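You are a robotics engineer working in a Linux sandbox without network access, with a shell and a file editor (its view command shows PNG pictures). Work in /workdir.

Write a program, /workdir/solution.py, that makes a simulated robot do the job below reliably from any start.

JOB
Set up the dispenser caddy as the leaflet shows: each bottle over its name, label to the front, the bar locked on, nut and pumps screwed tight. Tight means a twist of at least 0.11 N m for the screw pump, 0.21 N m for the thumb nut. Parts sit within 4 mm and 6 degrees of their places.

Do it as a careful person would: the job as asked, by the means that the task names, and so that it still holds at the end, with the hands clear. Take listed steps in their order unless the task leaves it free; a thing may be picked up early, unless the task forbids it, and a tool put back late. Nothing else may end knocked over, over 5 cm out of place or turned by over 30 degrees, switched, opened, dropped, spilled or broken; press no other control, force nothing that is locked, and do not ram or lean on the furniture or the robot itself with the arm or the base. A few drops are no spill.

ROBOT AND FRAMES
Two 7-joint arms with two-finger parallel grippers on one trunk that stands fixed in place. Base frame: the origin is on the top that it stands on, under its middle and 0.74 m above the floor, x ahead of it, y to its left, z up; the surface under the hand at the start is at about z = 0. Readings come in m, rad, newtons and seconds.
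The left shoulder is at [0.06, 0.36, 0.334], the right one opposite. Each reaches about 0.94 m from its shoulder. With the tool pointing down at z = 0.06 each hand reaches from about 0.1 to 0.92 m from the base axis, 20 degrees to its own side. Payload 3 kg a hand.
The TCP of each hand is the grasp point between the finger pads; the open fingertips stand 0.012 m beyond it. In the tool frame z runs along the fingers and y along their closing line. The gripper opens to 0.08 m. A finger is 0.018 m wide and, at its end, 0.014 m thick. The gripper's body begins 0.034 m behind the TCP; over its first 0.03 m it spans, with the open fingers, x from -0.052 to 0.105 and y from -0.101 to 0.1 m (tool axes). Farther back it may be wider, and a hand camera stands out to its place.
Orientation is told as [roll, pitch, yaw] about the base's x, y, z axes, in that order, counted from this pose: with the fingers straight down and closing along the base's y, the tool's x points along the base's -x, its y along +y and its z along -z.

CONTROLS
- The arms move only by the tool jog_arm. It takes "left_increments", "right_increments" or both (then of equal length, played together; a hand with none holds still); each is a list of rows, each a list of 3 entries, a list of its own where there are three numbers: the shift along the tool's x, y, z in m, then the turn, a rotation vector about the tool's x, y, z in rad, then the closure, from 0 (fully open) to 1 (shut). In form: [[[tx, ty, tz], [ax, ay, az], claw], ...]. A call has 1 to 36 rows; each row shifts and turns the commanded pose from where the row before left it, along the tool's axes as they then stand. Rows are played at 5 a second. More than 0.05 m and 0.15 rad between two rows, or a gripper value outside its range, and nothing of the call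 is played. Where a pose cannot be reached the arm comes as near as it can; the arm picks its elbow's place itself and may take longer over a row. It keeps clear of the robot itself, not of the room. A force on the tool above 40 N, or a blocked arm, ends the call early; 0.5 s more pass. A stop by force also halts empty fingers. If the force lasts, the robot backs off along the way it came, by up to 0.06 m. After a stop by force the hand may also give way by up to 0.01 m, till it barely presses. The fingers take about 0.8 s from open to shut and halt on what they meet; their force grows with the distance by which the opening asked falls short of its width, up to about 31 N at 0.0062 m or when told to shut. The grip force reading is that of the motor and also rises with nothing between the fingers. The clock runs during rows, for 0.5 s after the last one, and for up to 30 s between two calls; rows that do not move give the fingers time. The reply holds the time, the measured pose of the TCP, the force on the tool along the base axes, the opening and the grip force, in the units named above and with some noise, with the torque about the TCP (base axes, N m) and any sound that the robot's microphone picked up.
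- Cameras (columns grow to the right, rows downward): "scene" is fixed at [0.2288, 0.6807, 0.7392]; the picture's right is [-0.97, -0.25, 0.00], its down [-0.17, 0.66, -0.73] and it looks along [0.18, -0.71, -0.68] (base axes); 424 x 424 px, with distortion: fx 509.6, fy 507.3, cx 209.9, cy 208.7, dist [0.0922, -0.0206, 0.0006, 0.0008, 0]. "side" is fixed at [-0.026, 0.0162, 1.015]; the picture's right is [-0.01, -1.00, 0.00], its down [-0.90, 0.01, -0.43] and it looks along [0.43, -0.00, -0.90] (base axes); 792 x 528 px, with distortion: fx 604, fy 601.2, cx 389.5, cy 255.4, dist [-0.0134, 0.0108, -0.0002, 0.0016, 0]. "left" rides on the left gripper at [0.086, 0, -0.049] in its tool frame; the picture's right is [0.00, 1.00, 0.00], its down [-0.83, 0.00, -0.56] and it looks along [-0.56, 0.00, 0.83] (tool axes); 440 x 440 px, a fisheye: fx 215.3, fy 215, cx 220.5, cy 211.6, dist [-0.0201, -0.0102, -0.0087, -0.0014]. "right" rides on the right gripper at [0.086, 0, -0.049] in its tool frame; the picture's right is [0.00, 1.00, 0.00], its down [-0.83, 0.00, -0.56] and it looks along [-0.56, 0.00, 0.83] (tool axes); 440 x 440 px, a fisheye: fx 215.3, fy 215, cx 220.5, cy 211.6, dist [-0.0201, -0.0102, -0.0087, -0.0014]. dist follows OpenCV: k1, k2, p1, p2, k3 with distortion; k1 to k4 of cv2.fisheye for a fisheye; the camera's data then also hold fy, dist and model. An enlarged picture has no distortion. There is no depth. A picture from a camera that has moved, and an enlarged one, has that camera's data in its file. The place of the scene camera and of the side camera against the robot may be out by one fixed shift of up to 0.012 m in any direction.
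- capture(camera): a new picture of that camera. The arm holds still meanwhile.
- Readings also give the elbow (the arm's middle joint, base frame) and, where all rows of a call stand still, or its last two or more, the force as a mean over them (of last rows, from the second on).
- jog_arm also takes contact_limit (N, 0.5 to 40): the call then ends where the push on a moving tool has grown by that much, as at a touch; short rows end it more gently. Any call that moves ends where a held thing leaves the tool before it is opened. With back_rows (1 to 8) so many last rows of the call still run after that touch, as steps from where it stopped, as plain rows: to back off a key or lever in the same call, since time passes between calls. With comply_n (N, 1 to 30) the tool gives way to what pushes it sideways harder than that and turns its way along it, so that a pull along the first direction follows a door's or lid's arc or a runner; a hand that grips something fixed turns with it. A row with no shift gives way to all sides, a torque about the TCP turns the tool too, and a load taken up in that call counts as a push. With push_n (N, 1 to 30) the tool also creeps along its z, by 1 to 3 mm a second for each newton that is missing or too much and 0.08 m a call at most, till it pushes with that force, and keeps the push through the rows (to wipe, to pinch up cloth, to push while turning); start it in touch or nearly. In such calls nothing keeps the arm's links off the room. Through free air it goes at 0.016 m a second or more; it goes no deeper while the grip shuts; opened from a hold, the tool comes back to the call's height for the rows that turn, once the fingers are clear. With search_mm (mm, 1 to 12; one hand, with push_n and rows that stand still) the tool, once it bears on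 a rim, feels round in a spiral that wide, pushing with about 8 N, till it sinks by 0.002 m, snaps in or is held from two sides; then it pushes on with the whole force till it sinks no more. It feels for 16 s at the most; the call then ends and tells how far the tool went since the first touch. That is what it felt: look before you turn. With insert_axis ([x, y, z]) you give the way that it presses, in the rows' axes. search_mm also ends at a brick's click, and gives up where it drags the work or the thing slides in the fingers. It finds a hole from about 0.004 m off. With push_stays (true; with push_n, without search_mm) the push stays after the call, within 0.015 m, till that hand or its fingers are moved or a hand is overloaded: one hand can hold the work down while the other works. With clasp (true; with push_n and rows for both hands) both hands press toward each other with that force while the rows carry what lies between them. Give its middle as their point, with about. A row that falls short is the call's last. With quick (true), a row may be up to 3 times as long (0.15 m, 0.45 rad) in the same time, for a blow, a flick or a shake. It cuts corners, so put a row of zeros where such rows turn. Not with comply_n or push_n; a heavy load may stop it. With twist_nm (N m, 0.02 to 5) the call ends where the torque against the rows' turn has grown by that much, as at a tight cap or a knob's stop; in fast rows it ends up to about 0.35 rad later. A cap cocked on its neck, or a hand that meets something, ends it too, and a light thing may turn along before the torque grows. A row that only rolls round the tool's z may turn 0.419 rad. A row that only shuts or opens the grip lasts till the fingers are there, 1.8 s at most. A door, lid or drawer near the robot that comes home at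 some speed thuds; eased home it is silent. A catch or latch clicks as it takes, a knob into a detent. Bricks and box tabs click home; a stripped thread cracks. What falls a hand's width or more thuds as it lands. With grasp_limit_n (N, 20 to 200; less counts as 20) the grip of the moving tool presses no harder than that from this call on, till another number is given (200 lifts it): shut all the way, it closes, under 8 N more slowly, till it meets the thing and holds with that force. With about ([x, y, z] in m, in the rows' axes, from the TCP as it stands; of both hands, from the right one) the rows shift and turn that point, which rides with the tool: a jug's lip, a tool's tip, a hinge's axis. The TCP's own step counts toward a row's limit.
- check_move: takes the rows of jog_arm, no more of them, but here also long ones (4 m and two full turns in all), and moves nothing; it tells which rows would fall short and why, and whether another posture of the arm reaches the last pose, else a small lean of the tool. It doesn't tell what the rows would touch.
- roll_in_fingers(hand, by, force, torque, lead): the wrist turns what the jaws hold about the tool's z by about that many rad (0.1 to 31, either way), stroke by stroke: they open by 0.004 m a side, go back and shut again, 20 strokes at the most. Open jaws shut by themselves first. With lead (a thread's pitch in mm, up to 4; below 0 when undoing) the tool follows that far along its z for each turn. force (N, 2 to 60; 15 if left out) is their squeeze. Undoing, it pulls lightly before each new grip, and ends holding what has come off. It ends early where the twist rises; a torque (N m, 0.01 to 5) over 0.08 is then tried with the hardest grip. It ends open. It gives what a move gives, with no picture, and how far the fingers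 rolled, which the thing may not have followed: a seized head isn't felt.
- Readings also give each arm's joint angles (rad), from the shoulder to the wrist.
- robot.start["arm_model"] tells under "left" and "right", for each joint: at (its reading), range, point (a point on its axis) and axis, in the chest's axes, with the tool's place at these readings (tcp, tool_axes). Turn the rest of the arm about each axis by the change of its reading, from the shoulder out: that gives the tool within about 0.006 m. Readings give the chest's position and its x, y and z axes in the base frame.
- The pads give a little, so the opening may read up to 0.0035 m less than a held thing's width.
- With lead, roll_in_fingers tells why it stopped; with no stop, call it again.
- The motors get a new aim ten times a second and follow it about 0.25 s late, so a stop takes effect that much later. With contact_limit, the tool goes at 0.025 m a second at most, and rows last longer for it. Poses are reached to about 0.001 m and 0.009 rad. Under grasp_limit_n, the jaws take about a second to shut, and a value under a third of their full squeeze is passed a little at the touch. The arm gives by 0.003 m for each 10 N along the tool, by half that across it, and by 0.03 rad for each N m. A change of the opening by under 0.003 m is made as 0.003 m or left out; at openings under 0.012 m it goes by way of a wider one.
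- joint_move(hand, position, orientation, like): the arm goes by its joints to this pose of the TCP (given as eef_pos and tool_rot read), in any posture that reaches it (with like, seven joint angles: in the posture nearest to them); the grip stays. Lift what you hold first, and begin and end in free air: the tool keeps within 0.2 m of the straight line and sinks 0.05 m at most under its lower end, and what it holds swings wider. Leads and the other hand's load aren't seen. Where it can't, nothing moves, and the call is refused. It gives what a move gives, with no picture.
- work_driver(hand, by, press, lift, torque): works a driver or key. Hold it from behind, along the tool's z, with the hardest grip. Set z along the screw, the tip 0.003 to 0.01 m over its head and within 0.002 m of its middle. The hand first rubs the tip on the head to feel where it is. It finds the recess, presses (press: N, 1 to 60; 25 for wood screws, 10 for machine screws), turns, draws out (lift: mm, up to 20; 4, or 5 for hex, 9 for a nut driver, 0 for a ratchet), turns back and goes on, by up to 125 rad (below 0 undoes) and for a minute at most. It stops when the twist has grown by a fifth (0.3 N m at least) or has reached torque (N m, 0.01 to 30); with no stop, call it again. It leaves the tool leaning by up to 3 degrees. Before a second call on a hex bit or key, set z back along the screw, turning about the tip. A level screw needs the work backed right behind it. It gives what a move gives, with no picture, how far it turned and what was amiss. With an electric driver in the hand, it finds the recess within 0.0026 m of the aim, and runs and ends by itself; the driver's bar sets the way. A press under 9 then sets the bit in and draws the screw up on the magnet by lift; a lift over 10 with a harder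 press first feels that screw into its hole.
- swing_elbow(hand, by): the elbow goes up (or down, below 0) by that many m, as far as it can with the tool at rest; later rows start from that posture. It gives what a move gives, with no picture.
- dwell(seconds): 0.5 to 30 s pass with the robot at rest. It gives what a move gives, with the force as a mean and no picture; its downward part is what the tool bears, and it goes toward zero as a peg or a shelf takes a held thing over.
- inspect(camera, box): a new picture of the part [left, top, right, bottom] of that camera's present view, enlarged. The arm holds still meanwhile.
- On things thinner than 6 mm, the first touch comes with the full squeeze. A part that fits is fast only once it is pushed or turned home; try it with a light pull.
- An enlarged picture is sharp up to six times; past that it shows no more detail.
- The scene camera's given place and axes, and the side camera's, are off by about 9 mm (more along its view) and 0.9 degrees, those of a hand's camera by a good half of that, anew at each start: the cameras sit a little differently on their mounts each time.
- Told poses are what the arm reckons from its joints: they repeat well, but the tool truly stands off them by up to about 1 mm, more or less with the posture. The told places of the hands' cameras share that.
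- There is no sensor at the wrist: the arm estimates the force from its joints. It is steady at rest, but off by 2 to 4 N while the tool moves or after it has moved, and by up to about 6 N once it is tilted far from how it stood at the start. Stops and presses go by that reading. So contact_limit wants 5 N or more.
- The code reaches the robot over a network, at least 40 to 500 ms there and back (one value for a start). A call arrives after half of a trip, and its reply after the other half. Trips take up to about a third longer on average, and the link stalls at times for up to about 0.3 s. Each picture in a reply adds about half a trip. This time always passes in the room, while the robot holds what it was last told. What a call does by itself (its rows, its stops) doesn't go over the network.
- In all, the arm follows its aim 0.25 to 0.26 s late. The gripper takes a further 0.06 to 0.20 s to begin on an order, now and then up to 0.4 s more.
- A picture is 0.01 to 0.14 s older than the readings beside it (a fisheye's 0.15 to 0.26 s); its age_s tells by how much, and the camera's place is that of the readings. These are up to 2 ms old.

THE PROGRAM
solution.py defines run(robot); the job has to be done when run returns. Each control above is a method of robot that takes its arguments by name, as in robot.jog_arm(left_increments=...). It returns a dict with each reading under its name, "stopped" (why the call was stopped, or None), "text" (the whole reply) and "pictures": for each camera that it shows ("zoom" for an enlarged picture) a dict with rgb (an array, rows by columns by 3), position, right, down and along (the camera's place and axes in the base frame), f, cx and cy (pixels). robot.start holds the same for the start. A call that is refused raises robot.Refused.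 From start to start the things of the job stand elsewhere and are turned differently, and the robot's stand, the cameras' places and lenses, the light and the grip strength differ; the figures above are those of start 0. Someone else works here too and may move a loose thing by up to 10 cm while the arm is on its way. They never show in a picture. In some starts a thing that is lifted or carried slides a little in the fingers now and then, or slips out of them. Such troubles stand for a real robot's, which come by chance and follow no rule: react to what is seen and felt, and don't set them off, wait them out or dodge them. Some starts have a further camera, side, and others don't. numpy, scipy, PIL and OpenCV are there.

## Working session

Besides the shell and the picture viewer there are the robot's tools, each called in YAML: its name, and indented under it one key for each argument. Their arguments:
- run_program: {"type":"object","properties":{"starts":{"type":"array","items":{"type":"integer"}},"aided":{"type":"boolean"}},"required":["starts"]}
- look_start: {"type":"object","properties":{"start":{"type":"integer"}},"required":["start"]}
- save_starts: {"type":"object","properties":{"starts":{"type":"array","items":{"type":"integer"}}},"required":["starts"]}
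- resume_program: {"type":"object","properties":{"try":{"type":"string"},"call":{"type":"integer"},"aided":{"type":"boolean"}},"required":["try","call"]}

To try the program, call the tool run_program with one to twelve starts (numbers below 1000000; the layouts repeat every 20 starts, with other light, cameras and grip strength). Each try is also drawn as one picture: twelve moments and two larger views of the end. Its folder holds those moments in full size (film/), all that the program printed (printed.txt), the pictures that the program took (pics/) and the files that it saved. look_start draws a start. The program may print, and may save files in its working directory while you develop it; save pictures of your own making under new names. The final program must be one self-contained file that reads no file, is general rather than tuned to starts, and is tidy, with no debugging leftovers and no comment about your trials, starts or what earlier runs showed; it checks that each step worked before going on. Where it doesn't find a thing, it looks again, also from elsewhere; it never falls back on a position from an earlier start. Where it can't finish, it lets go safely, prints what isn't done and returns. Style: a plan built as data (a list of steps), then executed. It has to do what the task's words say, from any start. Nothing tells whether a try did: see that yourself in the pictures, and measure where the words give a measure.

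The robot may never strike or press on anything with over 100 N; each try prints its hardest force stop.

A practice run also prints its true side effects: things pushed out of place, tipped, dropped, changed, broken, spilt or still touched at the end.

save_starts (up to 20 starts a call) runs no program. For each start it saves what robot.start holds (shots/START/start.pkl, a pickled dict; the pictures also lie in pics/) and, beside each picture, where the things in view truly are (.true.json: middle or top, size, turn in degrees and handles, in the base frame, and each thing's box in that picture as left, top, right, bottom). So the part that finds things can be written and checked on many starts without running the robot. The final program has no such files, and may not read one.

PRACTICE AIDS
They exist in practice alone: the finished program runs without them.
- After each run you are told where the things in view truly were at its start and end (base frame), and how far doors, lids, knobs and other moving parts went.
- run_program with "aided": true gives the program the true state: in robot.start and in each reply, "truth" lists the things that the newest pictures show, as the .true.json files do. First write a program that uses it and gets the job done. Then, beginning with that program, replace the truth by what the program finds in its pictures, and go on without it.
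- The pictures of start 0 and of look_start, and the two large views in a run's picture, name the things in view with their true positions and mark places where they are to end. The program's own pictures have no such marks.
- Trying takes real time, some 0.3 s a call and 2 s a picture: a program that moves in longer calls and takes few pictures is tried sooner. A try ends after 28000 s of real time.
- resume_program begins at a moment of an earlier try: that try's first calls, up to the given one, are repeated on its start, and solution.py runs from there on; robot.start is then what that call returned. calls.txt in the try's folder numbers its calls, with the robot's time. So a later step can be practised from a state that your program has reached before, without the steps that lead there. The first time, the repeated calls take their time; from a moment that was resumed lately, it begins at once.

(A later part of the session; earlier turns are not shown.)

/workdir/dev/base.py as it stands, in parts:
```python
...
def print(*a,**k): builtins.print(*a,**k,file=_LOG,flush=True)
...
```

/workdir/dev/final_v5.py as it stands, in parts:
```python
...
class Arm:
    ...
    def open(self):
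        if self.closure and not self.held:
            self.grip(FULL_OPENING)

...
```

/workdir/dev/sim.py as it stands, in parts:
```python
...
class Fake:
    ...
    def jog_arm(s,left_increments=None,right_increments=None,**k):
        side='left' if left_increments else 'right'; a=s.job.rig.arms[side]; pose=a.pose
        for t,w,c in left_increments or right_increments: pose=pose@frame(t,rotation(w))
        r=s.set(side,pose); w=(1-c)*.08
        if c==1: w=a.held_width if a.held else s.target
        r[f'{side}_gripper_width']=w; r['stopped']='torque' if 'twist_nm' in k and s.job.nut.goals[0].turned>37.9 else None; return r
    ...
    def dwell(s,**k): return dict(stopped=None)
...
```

View /workdir/runs/066_start241/film.png

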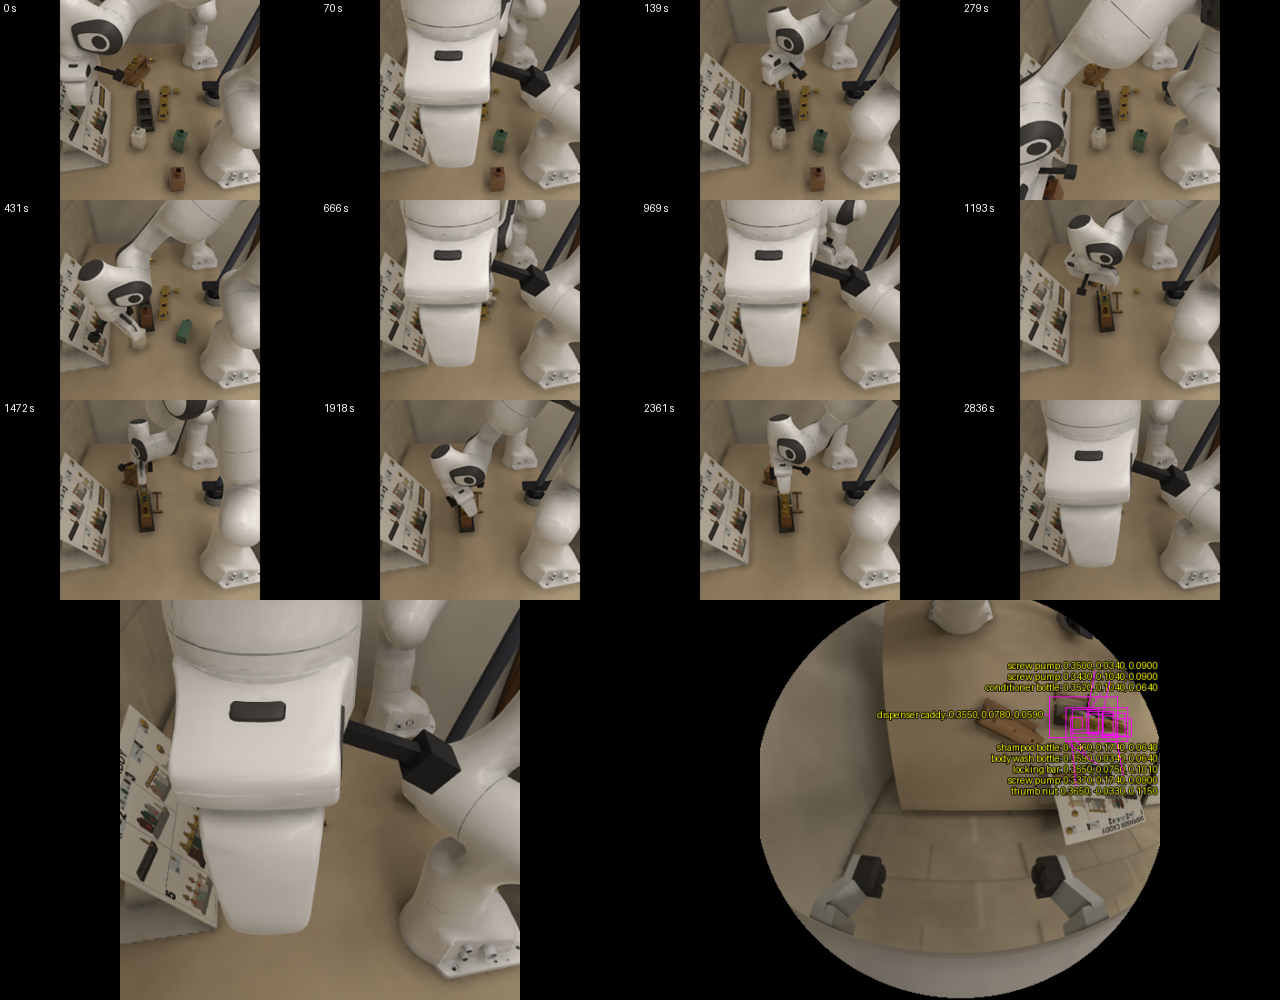

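```bash
cd /workdir && sed -n 1,5p runs/066_start241/calls.txt | cut -c1-250; wc -l runs/066_start241/calls.txt; cat dev/mz.py; grep -n "twist_nm" runs/066_start241/calls.txt | cut -c1-200 | tail -8
```

```text
1 1.7 s jog_arm
2 3.2 s jog_arm
3 4.9 s joint_move
4 6.4 s joint_move
5 8.0 s joint_move
1683 runs/066_start241/calls.txt
import glob,cv2,numpy as np,sys
run='/workdir/runs/'+sys.argv[1]; a,b=map(int,sys.argv[2:4]); kind=sys.argv[4] if len(sys.argv)>4 else 'zoom'; S=int(sys.argv[5]) if len(sys.argv)>5 else 200; W=1800//S
T={int(l.split()[0]):float(l.split()[1]) for l in open(run+'/calls.txt')}
ims=[]
for n,p in sorted((int(p.split('/')[-1].split('_')[0]),p) for p in glob.glob(run+'/pics/*.png')):
    if a<=n<=b and (kind=='all' or ('zoom' in p)==(kind=='zoom')):
        im=cv2.resize(cv2.imread(p),(S,S),interpolation=cv2.INTER_AREA); cv2.putText(im,f'{n} {T.get(n,0):.0f}s',(3,14),0,.45,(0,255,255),1); ims.append(im)
print(len(ims))
while len(ims)%W: ims.append(ims[0]*0)
cv2.imwrite('/workdir/dev/v/a.png',np.vstack([np.hstack(ims[i:i+W]) for i in range(0,len(ims),W)]))
```

```bash
cd /workdir && cat src/e_arm.py | sed -n 150,380p
```

```text
        return self.held and Thing(self.held.shape, inverse(self.grasp))

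    @property
    def other(self):
        return next(arm for arm in self.rig.arms.values() if arm is not self)

    @cached_property
    def parked_skeleton(self):
        return self.skeleton(PARKING[self.side])

    def twist(self, pose):
        """How far the wrist is turned from the middle of its range."""
        axes = rotation(-heading(pose[:3, 3] - self.shoulder) * Z) @ pose[:3, :3] @ DOWN
        return wrap(self.linkage.sense * heading(rotation(turn_onto(axes[:, 2], Z)) @ axes[:, 0]) - TURN / 8)

    def posture(self, pose):
        bearing = self.linkage.sense * heading(pose[:3, 3] - self.shoulder)
        return self.linkage.solve(pose, np.array([bearing, 0, 0, 2.2, 0, 1, -self.twist(pose) - TURN / 8]))

    def joints(self, pose, elbow=None):
        """About where the wrist and the elbow are at a pose."""
        axis = pose[:3, 2]
        flange = pose[:3, 3] - 0.2104 * axis
        outward = compass(heading(flange - self.shoulder)) + 0.3 * Z if elbow is None else flange - elbow
        wrist = flange - 0.088 * unit(outward - (outward @ axis) * axis)
        span, direction = np.linalg.norm(wrist - self.shoulder), unit(wrist - self.shoulder)
        along = (span ** 2 + 0.3266 ** 2 - 0.3928 ** 2) / (2 * span)
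        rise = np.sqrt(max(0.3266 ** 2 - along ** 2, 0)) * unit(Z - direction[2] * direction)
        return wrist, self.shoulder + along * direction + rise

    def skeleton(self, pose):
        wrist, elbow = self.joints(pose)
        return line_of([self.shoulder, elbow, wrist, apply(pose, -0.2 * Z), apply(pose, -0.06 * Z)])

    def strain(self, pose):
        """How awkward a pose is for this arm; infinite where it is out of reach."""
        wrist, twist, lean = self.joints(pose)[0], abs(self.twist(pose)), HALF - tilt_of(pose)
        span, apart = (np.linalg.norm(wrist - self.shoulder * (1, sign, 1)) for sign in (1, -1))
        if twist > 2.6 or lean > 1.09 or not 0.18 < span < 0.715:
            return np.inf
        excess = (twist - 1.9) / 0.6, (0.31 - span) / 0.06, (span - 0.6) / 0.08, (0.48 - apart) / 0.12
        return sum(max(value, 0) ** 2 for value in excess) + 2 * lean ** 2 + 0.5 * span

    def body(self):
        elbow = self.reading('elbow')
        wrist = self.joints(self.pose, elbow)[0]
        return [hand_at(self.pose, self.opening), limb(self.shoulder, elbow, 0.085), limb(elbow, wrist, 0.075)]

    def perch(self, pose, height, room, opening, load):
        """A pose at a height, with room all round, that is a straight line away; or None."""
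        needed = min(0.003, room.clearance(self, [pose], opening) - 0.002)
        for aside in SIDESTEPS:
            top = shifted(pose, max(height - pose[2, 3], 0) * Z + aside)
            line = between(pose, top, 0.02, 1)[::-1]
            if (room.clearance(self, [top], opening, load) > ROOMY
                    and room.clearance(self, line, opening, load if aside.any() else None, needed) > needed
                    and all(self.posture(pose) is not None for pose in line[::3]
                            if pose is line[0] or separation(pose, self.pose)[0] > 0.04)):
                return top
        return None

    def route(self, start, goal, room, opening, load=None):
        """The lowest clear way, or None: straight to a first pose, by the joints to the last but one, straight on."""
        for height in (0, 0.08, 0.13, 0.17) * room.complete + (0.21, 0.26, 0.31, 0.37, 0.44):
            last = self.perch(goal, height, room, opening, load)
            first = last is not None and self.perch(start, height, room, opening, load)
            if not np.ndim(first):
                continue
            midway = self.linkage.forward((self.posture(first) + self.posture(last)) / 2)[0]
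            outward = 0.08 * compass(heading(midway[:3, 3] - self.shoulder))
            for detour in ([], [shifted(midway, outward)], [shifted(midway, -outward)]):
                postures = [self.posture(pose) for pose in [first, *detour, last]]
                poses = (self.linkage.forward(posture)[0] for a, b in zip(postures, postures[1:])
                         for posture in np.linspace(a, b, int(np.abs(b - a) @ LEVERS / 0.03) + 2))
                if all(map(np.ndim, postures)) and room.clearance(self, poses, opening, load, ROOMY) > ROOMY:
                    return [first, *detour, last, goal]
        return None

    def travel(self, route):
        self.go(route[:1])
        posture = self.posture(route[0])
        if np.abs(self.reading('joint angles') - posture).max() > 0.25:
            self.swing(route[0], posture)
        for stop in route[1:-1]:
            last, posture = posture, self.posture(stop)
            for halt in np.linspace(last, posture, int(np.abs(posture - last)[:6].max() / 0.7) + 2)[1:-1]:
                self.swing(self.linkage.forward(halt)[0], halt)
            self.swing(stop, posture)
        self.go(route[-1:])

    def swing(self, pose, posture):
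        """Go to a pose by the joints or, where the robot will not, by rows along the same way."""
        orientation = Rotation.from_matrix(pose[:3, :3] @ DOWN).as_euler('xyz')
        try:
            stopped = self.rig.call('joint_move', hand=self.side, position=pose[:3, 3].tolist(),
                                    orientation=orientation.tolist(), like=posture.tolist())['stopped']
        except Trouble:
            way = np.linspace(self.reading('joint angles'), posture, 8)[1:-1]
            stopped = self.move([self.linkage.forward(halt)[0] for halt in way] + [pose], STEADY)
        self.follow_load()
        if stopped:
            raise Trouble(f'the {self.side} arm was stopped: {stopped}')

    def rows(self, poses):
        steps = [inverse(a) @ b for a, b in zip([self.pose] + poses, poses)]
        rows = [[step[:3, 3].round(6).tolist(), rotation_vector(step[:3, :3]).round(6).tolist(), self.closure]
                for step in steps]
        return {f'{self.side}_increments': rows}

    def reaches(self, *poses):
        verdicts = (self.rig.call('check_move', **self.rows([pose]))['text'] for pose in poses)
        return (all(self.posture(pose) is not None for pose in poses)
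                and all('every row is in reach' in text or 'another posture' in text for text in verdicts))

    def move(self, path, pace, **limits):
        """Follow a path; returns why the robot stopped on the way, or None."""
        setbacks = 0
        while path:
            poses = along_path([self.pose] + path, *pace)
            now, path = poses[:36], poses[36:]
            stopped = self.rig.call('jog_arm', **self.rows(now), **limits)['stopped']
            self.follow_load()
            if stopped:
                return stopped
            misses = [np.dot(separation(self.pose, pose), (1, 0.15)) for pose in now]
            if misses[-1] > 0.012:
                setbacks, path = setbacks + 1, now[np.argmin(misses):] + path
                if setbacks > 3:
                    raise Trouble(f'the {self.side} arm cannot get there')
        return None

    def go(self, path, pace=STEADY, **limits):
        if len(path) == 1 and np.dot(separation(self.pose, path[0]), (1, 0.1)) < 0.002:
            return
        stopped = self.move(path, pace, **limits)
        if stopped:
            raise Trouble(f'the {self.side} arm was stopped: {stopped}')

    def trim(self, pose):
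        """Take up what the last move has left over."""
        for _ in range(2):
            if np.dot(separation(self.pose, pose), (1, 0.08)) > 0.0006:
                self.go([pose, pose], SLOW)

    def follow_load(self):
        if self.held:
            item, item.pose = self.held, self.pose @ inverse(self.grasp)
            if abs(self.opening - self.held_width) > 0.006 or self.opening < 0.0007:
                self.held = item.pose = None
                raise Trouble(f'the {item.name} has slipped')

    def grip(self, opening, force=HARDEST):
        self.closure = float(1 - opening / FULL_OPENING)
        self.rig.call('jog_arm', **self.rows([self.pose]), grasp_limit_n=force)
        self.rig.call('dwell', seconds=0.6)

    def open(self):
        if self.closure and not self.held:
            self.grip(FULL_OPENING)

    def take(self, part, grasp, force=HARDEST):
        """Go in to a part from where the hand stands ready, and shut the fingers on it."""
        hand = part.pose @ grasp
        if not self.move([backed(hand, STANDOFF - 0.005), backed(hand, 0.01), hand], SLOW, contact_limit=12):
            self.trim(hand)
        if separation(self.pose, hand)[0] > 0.003:
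            raise Trouble(f'the fingers met something on their way to the {part.name}')
        self.grip(0, force)
        if abs(self.opening - part.width(grasp)) > 0.004:
            raise Trouble(f'the fingers did not close on the {part.name}')
        self.held, self.grasp, self.held_width = part, inverse(part.pose) @ self.pose, self.opening

    def feel_in(self):
        """Press the held part down and feel round until it sinks."""
        self.rig.call('jog_arm', **self.rows([self.pose] * 2), push_n=10, search_mm=4, insert_axis=self.down)
        self.follow_load()

    def turn(self, sweep, pitch, pace, **limits):
        """Turn what the fingers hold along its thread, pressing lightly; returns why the robot stopped, or None."""
        start = self.pose @ frame(0.0008 * Z)
        helix = [start @ standing(angle * pitch / TURN * Z, angle) for angle in np.linspace(0, sweep, 3)]
        return self.move(helix, pace, **limits)

    def draw(self, hand, shift):
        """Go in from where the hand stands ready, press the fingertips on what is there and draw it along."""
        if not self.move([backed(hand, 0.008)], SLOW, contact_limit=10):
            self.move([backed(hand, -0.006)], GENTLE, contact_limit=7)
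        self.move([backed(self.pose, -0.002)], GENTLE)
        self.go([shifted(self.pose, shift)], SLOW, push_n=8, insert_axis=self.down)
        self.go([backed(self.pose)], SLOW)

    def let_go(self):
        room, self.held = self.held.grip(self.grasp).room if self.held else FINGER_ROOM, None
        if self.closure == 1:
            self.grip(min(self.opening + room, FULL_OPENING))
        clear = backed(self.pose)
        if self.move([clear], SLOW, contact_limit=12):
            self.pull_free()
            self.go([clear], SLOW, contact_limit=12)

    def pull_free(self):
        """Get a finger out of the ribs of a part by a light, steady pull."""
        for lift in (0.014, 0.006, 0.005, 0.005, 0.005):
            self.go([backed(self.pose, lift)], SLOW)
            self.rig.call('dwell', seconds=15)
            if self.reading('contact_force')[2] > -7:
                return
        raise Trouble(f'a finger of the {self.side} hand is caught')

    def abandon(self):
        """Lower what is in the fingers onto whatever is under it, and let go."""
        if self.closure == 1:
            self.held = None
            self.move([shifted(self.pose, -self.pose[2, 3] * Z)], SLOW, contact_limit=7)
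            self.let_go()

    def look(self, points=None):
        """A view of the hand's camera, with the part around some points enlarged."""
        self.rig.call('dwell', seconds=0.6)
        self.follow_load()
        picture = self.rig.call('capture', camera=self.side)['pictures'][self.side]
        view = View(picture, self.camera, [thing for arm in self.rig.arms.values() for thing in arm.body()])
        if points is not None:
            pixels = np.clip(view.project(points), 0, view.size)
            half = int(np.clip(np.ptp(pixels, axis=0).max() / 2 + 12, 37, 150))
            centre = np.clip((pixels.min(0) + pixels.max(0)) / 2, half, view.size - half).astype(int)
            zoom = self.rig.call('inspect', camera=self.side, box=np.r_[centre - half, centre + half].tolist())
            view.detail = View(zoom['pictures']['zoom'], self.camera, view.screens)
        return view
```

```bash
cd /workdir && cat runs/066_start241/printed.txt | head -20; awk '$2>1650 && $2<2150' runs/066_start241/calls.txt | awk '{printf "%s:%s:%s ", $1,$2,substr($4,1,4)}' | cut -c1-1500; cd dev; python3 mz.py 066_start241 1040 1330 zoom 200
```

```text
done: find the things on the table
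done: stand the shampoo over its name, label to the front
trouble: the conditioner bottle has slipped
trouble: the body wash bottle has slipped
done: stand the conditioner over its name, label to the front
done: stand the body wash over its name, label to the front
trouble: the bar has slipped
trouble: the bar has slipped
done: lay the bar over the necks and the stud
done: screw the nut tight
done: screw a pump tight on the shampoo
done: screw a pump tight on the conditioner
done: screw a pump tight on the body wash
done: check the finished caddy
968:1650.3:jog_ 969:1651.8:jog_ 970:1653.1:dwel 971:1660.8:jog_ 972:1661.9:jog_ 973:1663.2:dwel 974:1666.9:jog_ 975:1668.2:dwel 976:1668.4:capt 977:1668.7:insp 978:1670.1:chec 979:1670.3:chec 980:1671.2:jog_ 981:1672.5:dwel 982:1674.3:join 983:1679.4:join 984:1680.7:dwel 985:1680.9:capt 986:1681.2:insp 987:1685.6:jog_ 988:1686.7:jog_ 989:1687.8:jog_ 990:1689.3:jog_ 991:1690.6:dwel 992:1698.3:jog_ 993:1699.4:jog_ 994:1700.7:dwel 995:1704.4:jog_ 996:1705.7:dwel 997:1705.9:capt 998:1706.2:insp 999:1707.7:chec 1000:1707.8:chec 1001:1708.8:jog_ 1002:1710.1:dwel 1003:1711.9:join 1004:1716.3:join 1005:1717.7:dwel 1006:1717.8:capt 1007:1718.1:insp 1008:1722.5:jog_ 1009:1723.7:jog_ 1010:1724.8:jog_ 1011:1726.3:jog_ 1012:1727.6:dwel 1013:1735.3:jog_ 1014:1736.4:jog_ 1015:1737.7:dwel 1016:1741.4:jog_ 1017:1742.7:dwel 1018:1742.9:capt 1019:1743.2:insp 1020:1744.9:chec 1021:1745.1:chec 1022:1746.0:jog_ 1023:1747.3:dwel 1024:1749.0:join 1025:1752.7:join 1026:1754.0:dwel 1027:1754.2:capt 1028:1754.5:insp 1029:1759.1:jog_ 1030:1760.2:jog_ 1031:1761.5:dwel 1032:1766.7:jog_ 1033:1767.8:jog_ 1034:1769.1:dwel 1035:1772.8:jog_ 1036:1774.1:dwel 1037:1774.3:capt 1038:1774.6:insp 1039:1775.5:chec 1040:1775.7:chec 1041:1776.6:jog_ 1042:1777.9:dwel 1043:1779.0:join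 1044:1780.3:dwel 1045:1780.5:capt 1046:1780.8:insp 1047:1785.3:jog_ 1048:1786.5:jog_ 1049:1787.8:jog_ 1050:1789.1:dwel 1051:1792.2:jog_ 1052:1793.3:jog_ 1053:1794.7:dwel 1054:1798.4:jog_ 1055:1799.7:dwel 1056:1799.9:capt 1057:1800.2:insp 10
30
```

View /workdir/dev/v/a.png

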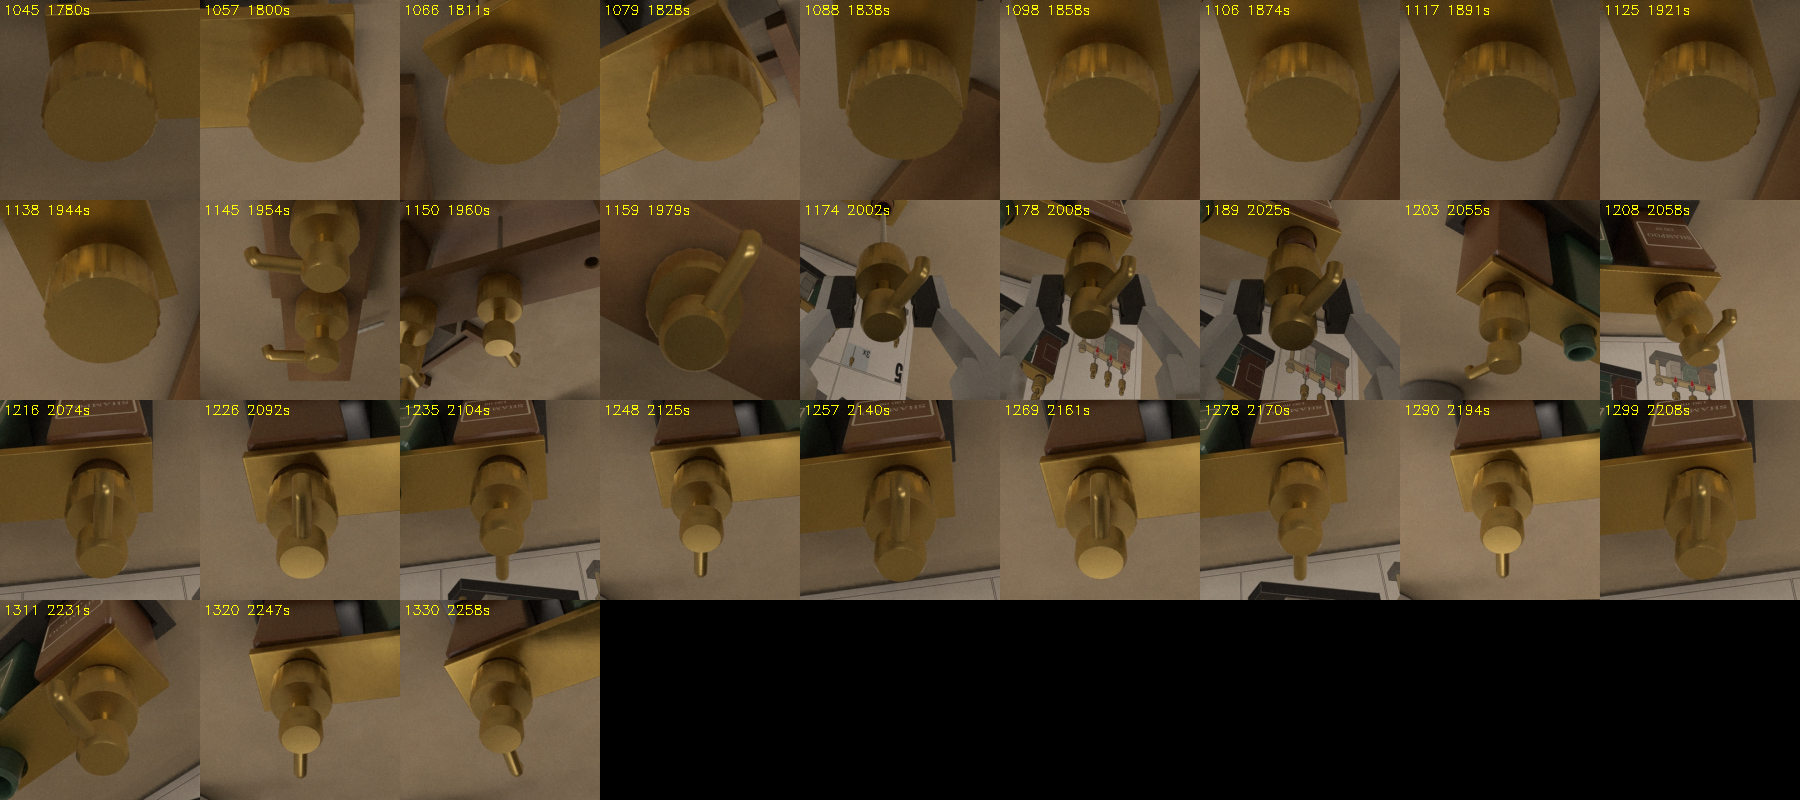

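```bash
cd /workdir && awk 'NR>1{ if ($2-p>14) print $1,$2,$4,$2-p } {p=$2}' runs/066_start242/calls.txt | head -30; echo; for s in 065_start238 066_start241; do echo $s; awk 'NR>1{ if ($4=="dwell" && $2-p>14) print $1,$2,$4,$2-p } {p=$2}' runs/$s/calls.txt; done; echo; for d in runs/06[0156]_start*; do n=$(awk 'NR>1{ if ($4=="dwell" && $2-p>14.9 && $2-p<17) c++ } {p=$2} END{print c+0}' $d/calls.txt); [ $n -gt 0 ] && echo $d $n; done
```

```text
22 52.2 check_move 23.3
96 175.4 check_move 30.5
384 637.9 joint_move 17.1
451 759.5 dwell 15.7
453 776.4 dwell 15.7
455 793.2 dwell 15.7
457 810.1 dwell 15.7
459 827.0 dwell 15.8

065_start238
827 1576.8 dwell 16
829 1593.9 dwell 15.9
831 1611.1 dwell 15.9
833 1628.0 dwell 15.8
835 1645.1 dwell 15.8
066_start241

runs/061_start218 1
runs/065_start238 5
runs/066_start242 5
```

View /workdir/runs/066_start242/film.png

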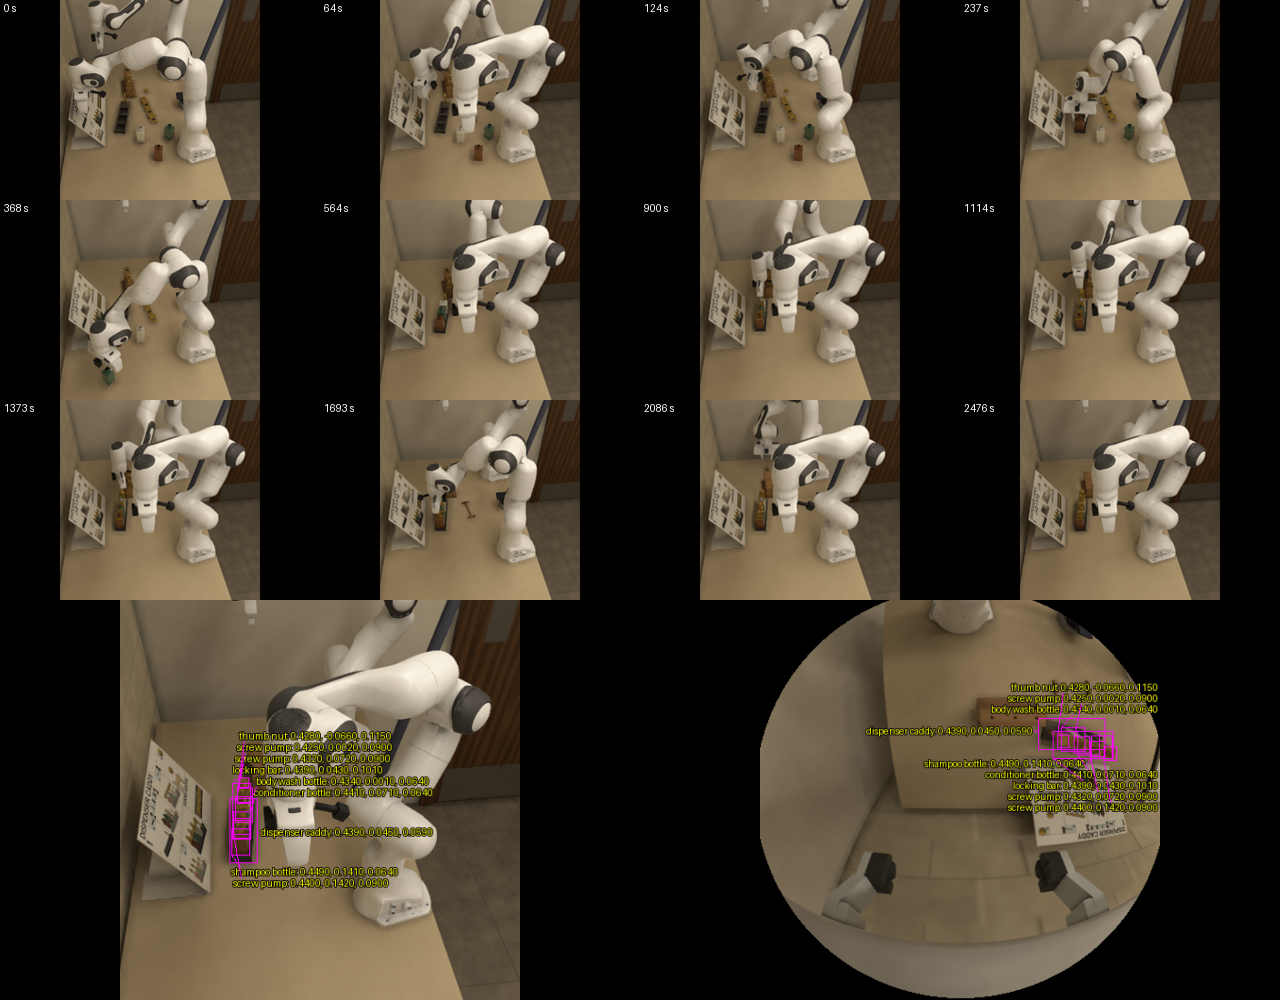

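```bash
cd /workdir && sed -n 425,480p runs/066_start242/calls.txt | awk '{printf "%s:%s:%s ", $1,$2,substr($4,1,4)}'; echo; sed -n 805,850p runs/065_start238/calls.txt | awk '{printf "%s:%s:%s ", $1,$2,substr($4,1,4)}'; echo; cd dev; python3 mz.py 066_start242 405 520 all 300; cat exp_unstick.py; cat resume.txt; sed -n 1,200p harness.py
```

```text
425:699.9:dwel 426:700.1:capt 427:700.5:insp 428:701.1:chec 429:705.1:join 430:706.5:dwel 431:706.7:capt 432:707.0:insp 433:711.3:chec 434:711.5:chec 435:712.9:jog_ 436:714.2:dwel 437:719.2:join 438:720.5:dwel 439:720.7:capt 440:721.0:insp 441:726.1:jog_ 442:727.2:jog_ 443:728.4:jog_ 444:729.7:jog_ 445:731.0:dwel 446:738.7:jog_ 447:739.8:jog_ 448:741.1:dwel 449:742.5:jog_ 450:743.8:jog_ 451:759.5:dwel 452:760.7:jog_ 453:776.4:dwel 454:777.5:jog_ 455:793.2:dwel 456:794.4:jog_ 457:810.1:dwel 458:811.2:jog_ 459:827.0:dwel 460:828.7:dwel 461:830.1:jog_ 462:831.8:join 463:834.1:join 464:836.6:join 465:837.9:jog_ 466:839.2:dwel 467:840.5:dwel 468:840.8:capt 469:843.0:join 470:844.3:dwel 471:844.5:capt 472:846.6:join 473:848.6:join 474:850.2:join 475:851.5:dwel 476:851.7:capt 477:853.8:join 478:855.1:dwel 479:855.4:capt 480:860.1:chec 
805:1521.8:jog_ 806:1523.3:dwel 807:1523.7:capt 808:1524.3:insp 809:1525.4:chec 810:1525.8:chec 811:1526.8:jog_ 812:1528.2:dwel 813:1533.5:join 814:1535.1:dwel 815:1535.5:capt 816:1536.0:insp 817:1540.7:jog_ 818:1541.9:jog_ 819:1543.2:jog_ 820:1545.2:jog_ 821:1546.7:dwel 822:1554.6:jog_ 823:1556.2:jog_ 824:1557.7:dwel 825:1559.3:jog_ 826:1560.8:jog_ 827:1576.8:dwel 828:1578.0:jog_ 829:1593.9:dwel 830:1595.2:jog_ 831:1611.1:dwel 832:1612.2:jog_ 833:1628.0:dwel 834:1629.3:jog_ 835:1645.1:dwel 836:1647.0:dwel 837:1650.7:jog_ 838:1652.5:join 839:1655.1:join 840:1657.0:join 841:1658.5:dwel 842:1658.8:capt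 843:1661.2:join 844:1662.7:dwel 845:1663.0:capt 846:1665.9:join 847:1667.9:join 848:1670.4:join 849:1671.9:jog_ 850:1673.4:dwel 
22
import numpy as np
def run(robot):
    name=open('/workdir/dev/exp.txt').read().split()
    H='left'; C=[1-0.0404/0.08]
    def show(t,r): print(t,r[H+'_eef_pos'],r[H+'_tool_rot'],'F',r[H+'_contact_force'],'Tz',r[H+'_wrist_torque'][2],'w',r[H+'_gripper_width'],r[H+'_finger_force'],(r.get('stopped') or '')[:16])
    def mv(t,d=(0,0,0),a=(0,0,0),n=1,**k):
        r=robot.jog_arm(**{H+'_increments':[[[x/n for x in d],[x/n for x in a],C[0]]]*n},**k); show(t,r); return r
    def grip(w,f=200):
        C[0]=1-w/0.08; mv('grip',grasp_limit_n=f)
    show('start',robot.start)
    for w in name:
        k,*v=w.split(':'); v=[float(x) for x in v]
        if k=='shut': grip(0,v[0])
        if k=='open': grip(v[0])
        if k=='roll': mv(w,a=(0,0,v[0]),n=int(abs(v[0])/.05)+1)
        if k=='pitch': mv(w,a=(0,v[0],0),n=int(abs(v[0])/.05)+1)
        if k=='mv': mv(w,d=v,n=int(np.linalg.norm(v)/.003)+1)
        if k=='up': mv(w,d=(0,0,-v[0]),n=int(v[0]/.005)+1,contact_limit=12)
        if k=='tilt': mv(w,a=(v[0],0,0),n=int(abs(v[0])/.05)+1)
        if k=='wait': r=robot.dwell(seconds=v[0]); print(w,r[H+'_eef_pos'],r[H+'_contact_force'],r[H+'_wrist_torque'])
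057_start166 438 1
"""dev only: wraps the program's namespace with logging; also replays logs offline"""
import pickle,time,os,sys,traceback,builtins,numpy as np,cv2
np.set_printoptions(precision=2,suppress=True,linewidth=220)
TN={'caddy':'dispenser caddy','bar':'locking bar','nut':'thumb nut','pump':'screw pump'}
def pack(r):
    r=dict(r); r['pictures']={k:dict(p,rgb=cv2.imencode('.png',np.asarray(p['rgb']))[1]) for k,p in (r.get('pictures') or {}).items()}; return r
def unpack(r):
    r=dict(r); r['pictures']={k:dict(p,rgb=cv2.imdecode(p['rgb'],1)) for k,p in r['pictures'].items()}; return r
def records(path):
    with open(path,'rb') as f:
        while True:
            try: yield pickle.load(f)
            except (EOFError,pickle.UnpicklingError): return
class Stop(BaseException): pass
class Proxy:
    def __init__(s,robot,out,save=True):
        s.r=robot; s.Refused=robot.Refused; s.n=0; s.out=out; s.truth={}; s.t=0
        s.f=open('calls.pkl','wb') if save else None
        s.start=s.note('start',{},robot.start)
    def note(s,name,k,r):
        if s.f: pickle.dump((name,k,pack(r)),s.f); s.f.flush()
        if r.get('truth') and r.get('pictures'):
            for n in {t['name'] for t in r['truth']}:
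                new=[t for t in r['truth'] if t['name']==n]
                s.truth[n]=new+([t for t in s.truth.get(n,[]) if all(np.linalg.norm(np.subtract(t['centre'],u['centre']))>.02 for u in new)][:3-len(new)] if n=='screw pump' else [])
        s.t=r.get('t',s.t)
        return {k:v for k,v in r.items() if k!='truth'}
    def __getattr__(s,name):
        def f(**k):
            s.n+=1
            try: r=getattr(s.r,name)(**k)
            except s.Refused as e:
                s.out('REFUSED',name,e)
                if s.f: pickle.dump((name,k,dict(refused=str(e),pictures={})),s.f)
                raise
            if isinstance(s.r,Replay): s.n=s.r.i
            ex=[x for x in r['text'].split('\n') if x.strip() and not x.startswith(('left_','right_','chest','t:','head pan','truth','stops so far')) and 'joints allow' not in x and 'every row' not in x and not x.startswith('hardest press') and 'another posture' not in x and not(name=='check_move' and s.n%8)]
            if ex and name not in('capture','inspect'):
                h=k.get('hand') or ('left' if 'left_increments' in k else 'right')
                s.out('   >',name,h[0],r.get(h+'_eef_pos'),r.get(h+'_contact_force'),' | '.join(ex).replace("the force on the tool changed by as much as was asked; the commanded pose now lies on the row's line, as far along as the tool got",'CONTACT')[:230])
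            return s.note(name,k,r)
        return f
class Replay:
    class Refused(Exception): pass
    def __init__(s,path,stop=10**9):
        s.R=list(records(path)); s.i=0; s.start=unpack(s.R[0][2]); s.stop=stop
    def __getattr__(s,name):
        def f(**k):
            while name!='check_move' and s.i+1<len(s.R) and s.R[s.i+1][0]=='check_move': s.i+=1
            if s.i+1>=min(len(s.R),s.stop+1): raise Stop('end of log')
            if s.R[s.i+1][0]!=name:
                if name=='check_move': return dict(text='every row is in reach')
                raise Stop(f'diverged at {s.i+1}: {name} vs {s.R[s.i+1][0]}')
            s.i+=1; r=s.R[s.i][2]
            if 'refused' in r: raise s.Refused(r['refused'])
            return unpack(r)
        return f
def instrument(g,robot,save=True,logfile='log.txt'):
    F=open(logfile,'w') if logfile else sys.stdout; t0=time.time(); P=None
    def out(*a): builtins.print(f'[{P.n if P else 0:4d} {P.t if P else 0:5.0f} {time.time()-t0:4.0f}]',*a,file=F,flush=True)
    P=Proxy(robot,out,save); g['P']=P; g['out']=out
    def pr(*a):
        out('##',*a)
        if isinstance(a[-1],Exception) and not isinstance(a[-1],g['Trouble']): out('BUG',traceback.format_exc())
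        if save and not str(a[0]).startswith('done'): builtins.print(P.n,*a)
    g['print']=pr
    def err(item,pose=None):
        pose=item.pose if pose is None else pose
        if pose is None: return 'None'
        m=g['apply'](pose,(item.shape.low+item.shape.high)/2); T=P.truth.get(TN.get(item.name,item.name)); tilt=np.degrees(g['tilt_of'](pose)); yaw=np.degrees(g['heading'](pose[:3,0]))
        s=f'{(pose[:3,3]*1e3).round(1)} y{yaw:.0f} t{tilt:.1f}'
        if T:
            t=min(T,key=lambda t:np.linalg.norm(t['centre']-m)); s+=f' err{((m-t["centre"])*1e3).round(1)} dy{(yaw-t["yaw"]+180)%360-180:.0f} T{t["tilt"]}'
        return s
    g['err']=err; last={}
    def wrap(owner,name,after=None,before=None):
        fn=owner[name] if isinstance(owner,dict) else getattr(owner,name)
        def w(*a,**k):
            if before: before(*a,**k)
            r=fn(*a,**k)
            if after: after(r,*a,**k)
            return r
        if isinstance(owner,dict): owner[name]=w
        else: setattr(owner,name,w)
    g['hook']=wrap; J=g['Job']; fs=lambda f:f's{f.support:.1f} m{f.match:.2f} o{f.outline:.2f}'
    wrap(J,'__init__',lambda r,j,*a:g.update(JOB=j))
    E=g['Evidence']; wrap(E,'follow',lambda r,*a:last.update(fit=r))
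    wrap(g,'locate',lambda r,item,gs,views,sc:out(f' locate {item.name} v{len(views)}',fs(r),f'sc{r.score*1e4:.0f}',err(item,r.pose) if r.pose is not None else None))
    wrap(J,'confirm',lambda r,j,item,*a:(not r or not last['fit'].present) and out(' confirm',item.name,r,fs(last['fit']),err(item)))
    fn=J.refit
    def refit(j,item,*a,**k):
        p0=item.pose
        try: fn(j,item,*a,**k)
        finally: f=last['fit']; st=g['step_between'](p0,f.pose,p0[:3,3]); out(' refit',item.name,fs(f),'d',(st[:3]*1e3).round(1),np.degrees(st[3:]).round(1),err(item,f.pose))
    J.refit=refit
    wrap(g,'calibrate',lambda r,m,item,*a:out('calibrate',round(r*1e3,2),(m.error[:3,3]*1e3).round(1),(g['rotation_vector'](m.error[:3,:3])*1e3).round(1),err(item)))
    pat=[]
    wrap(g,'lettering',lambda r,*a:pat.append(None if r is None else round(float(r)*1e3,1)))
    wrap(g,'read_label',lambda r,b,*a:(out(' label',r,pat,err(b)),pat.clear()))
    def gr(grasp): return f'spot{(grasp[:3,3]*1e3).round(1)} z{grasp[:3,2].round(2)} x{grasp[:3,0].round(2)}'
    wrap(J,'plan_pick',lambda r,j,part,*a:out('NO PICK',part.name) if not r else out('PICK',part.name,r[0].side,gr(r[1]),'out',(r[2][-1]*1e3).round()))
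    wrap(g['Arm'],'draw',lambda r,arm,hand,sh:out('DRAW',arm.side,hand[:3,3].round(3),hand[:3,2].round(2),(sh*1e3).round()))
    wrap(J,'set_down',lambda r,j,arm,pl:out('SET',arm.held.name,r,'z',round((arm.held.pose[2,3]-pl.pose[2,3])*1e3,1),'on',pl.anchor.name if pl.anchor else ('table',pl.pose[:3,3].round(2),pl.pose[2,2].round(1))))
    wrap(J,'plan_stroke',lambda r,j,part,*a:out('TURN',part.name,r[0].side,round(r[2],2),round(float(part.goals[0].turned),2)))
    def snap(r,j,*a):
        if save: pickle.dump(dict(poses=[i.pose for i in j.all],rest=j.rest.pose,fitted=[(j.all.index(p),o) for p,o in j.fitted.items()],threads=[(p.turned,p.first_yaw) for p in [j.nut.goals[0],*j.necks.values()]],cams=[(a.camera.error,a.camera.table) for a in j.arms],table=(j.scene.left,j.scene.right,j.scene.back)),open(f'state_{P.n}.pkl','wb'))
    wrap(J,'__init__',lambda r,j,*a:setattr(j,'all',list(j.items)))
    wrap(J,'examine',snap); wrap(J,'fit_in',snap); wrap(J,'get_bearings',snap)
    wrap(g['Scene'],'find_sides',lambda r,s,*a:out('table',round(s.left,3),round(s.right,3),round(s.back,3)))
    return P
def restore(g,S):
    J=g['Job']; init=J.__init__
    def new(j,robot):
        init(j,robot); j.rest.pose=S['rest']; [(setattr(p,'turned',t[0]),setattr(p,'first_yaw',t[1])) for p,t in zip([j.nut.goals[0],*j.necks.values()],S['threads'] if isinstance(S.get('threads'),list) else [])]; j.scene.left,j.scene.right,j.scene.back=S['table']
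        for i,p in zip(j.all,S['poses']): i.pose=p
        for a,(e,t) in zip(j.arms,S['cams']): a.camera.error,a.camera.table=e,t
        for i,o in S['fitted']: j.fit_in(j.all[i],o)
        P=g['PLAN']; P[0].action=lambda j:os.path.exists('/workdir/dev/extra.py') and exec(open('/workdir/dev/extra.py').read(),dict(g,j=j)); names=list(g['POCKETS'])
        P[1].names=[(n,) for n in names if j.bottles[n] not in j.fitted]; P[2].names=[()]*(j.bar not in j.fitted); P[3].names=[()]*(j.nut not in j.fitted)
        P[4].names=[(n,) for n in names if not any(p.name=='pump' and abs(o[0,3]-g['POCKETS'][n])<.01 for p,o in j.fitted.items())]
        P[:]=[s for s in P if s.names][:S.get('steps',9)]
    J.__init__=new
def wrapped(g):
    run=g['run']
    def go(robot):
        resumed=robot.start['t']>1
        if resumed:
            folder,n,*steps=open('/workdir/dev/resume.txt').read().split(); folder='/workdir/runs/'+folder; start={}
            for i,(_,_,r) in zip(range(int(n)+1),records(folder+'/calls.pkl')): start.update({k:v for k,v in r.items() if k not in('pictures','refused')})
            robot.start={**start,**robot.start}
        P=instrument(g,robot)
        if resumed: restore(g,dict(pickle.load(open(f'{folder}/state_{n}.pkl','rb')),steps=int(steps[0])+1 if steps else 9))
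        try: run(P)
        except Exception: g['out'](traceback.format_exc()); builtins.print(traceback.format_exc()[-600:])
        g['out']('END')
    return go
```

View /workdir/dev/v/a.png

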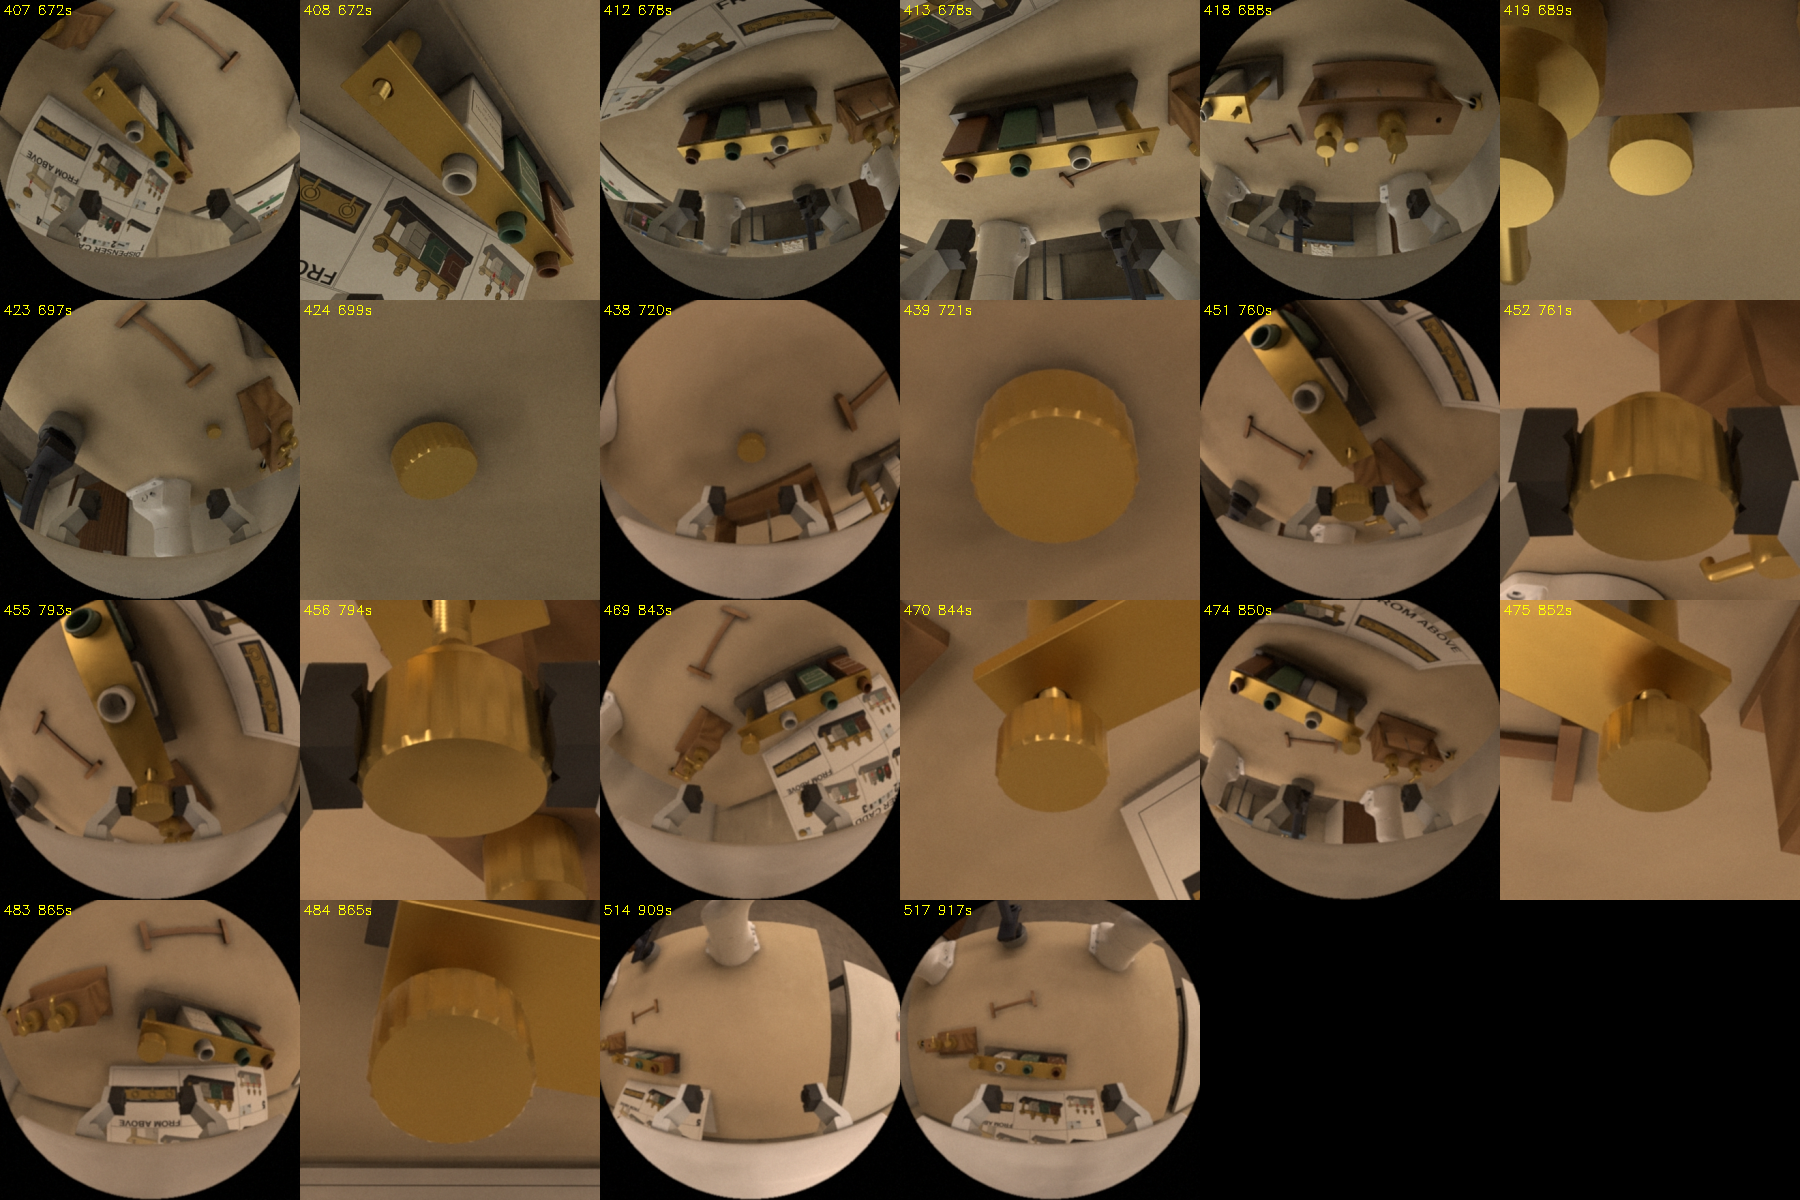

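```bash
cd /workdir && cat > solution.py <<'EOF'
import numpy as np
def run(robot):
    name=open('/workdir/dev/exp.txt').read().split()
    H=name[0]; name=name[1:]; C=[1-robot.start[H+'_gripper_width']/0.08]
    def show(t,r): print(t,r[H+'_eef_pos'],'F',r[H+'_contact_force'],'T',r[H+'_wrist_torque'],'w',r[H+'_gripper_width'],r[H+'_finger_force'],(r.get('stopped') or '')[:16])
    def mv(t,d=(0,0,0),a=(0,0,0),n=1,**k):
        r=robot.jog_arm(**{H+'_increments':[[[x/n for x in d],[x/n for x in a],C[0]]]*n},**k); show(t,r); return r
    def grip(w,f=200):
        C[0]=1-w/0.08; mv('grip',grasp_limit_n=f)
    show('start',robot.start); print(robot.start[H+'_tool_rot'])
    for w in name:
        k,*v=w.split(':'); v=[float(x) for x in v]
        if k=='shut': grip(0,v[0])
        if k=='open': grip(v[0])
        if k=='roll': mv(w,a=(0,0,v[0]),n=int(abs(v[0])/.05)+1)
        if k=='pitch': mv(w,a=(0,v[0],0),n=int(abs(v[0])/.05)+1)
        if k=='mv': mv(w,d=v,n=int(np.linalg.norm(v)/.003)+1)
        if k=='fast': mv(w,d=v,n=1,quick=True)
        if k=='up': mv(w,d=(0,0,-v[0]),n=int(v[0]/.005)+1,contact_limit=12)
        if k=='tilt': mv(w,a=(v[0],0,0),n=int(abs(v[0])/.05)+1)
        if k=='wait': show(w,robot.dwell(seconds=v[0]))
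        if k=='look': robot.capture(camera=H); robot.inspect(camera=H,box=[150,215,290,355])
EOF
echo "left wait:1 look up:0.06 wait:1 look mv:0:0:-0.014 wait:1 look wait:15 look wait:15 wait:30 look wait:30 wait:30 look wait:30 wait:30 look" > dev/exp.txt
```

```text
(no output)
```

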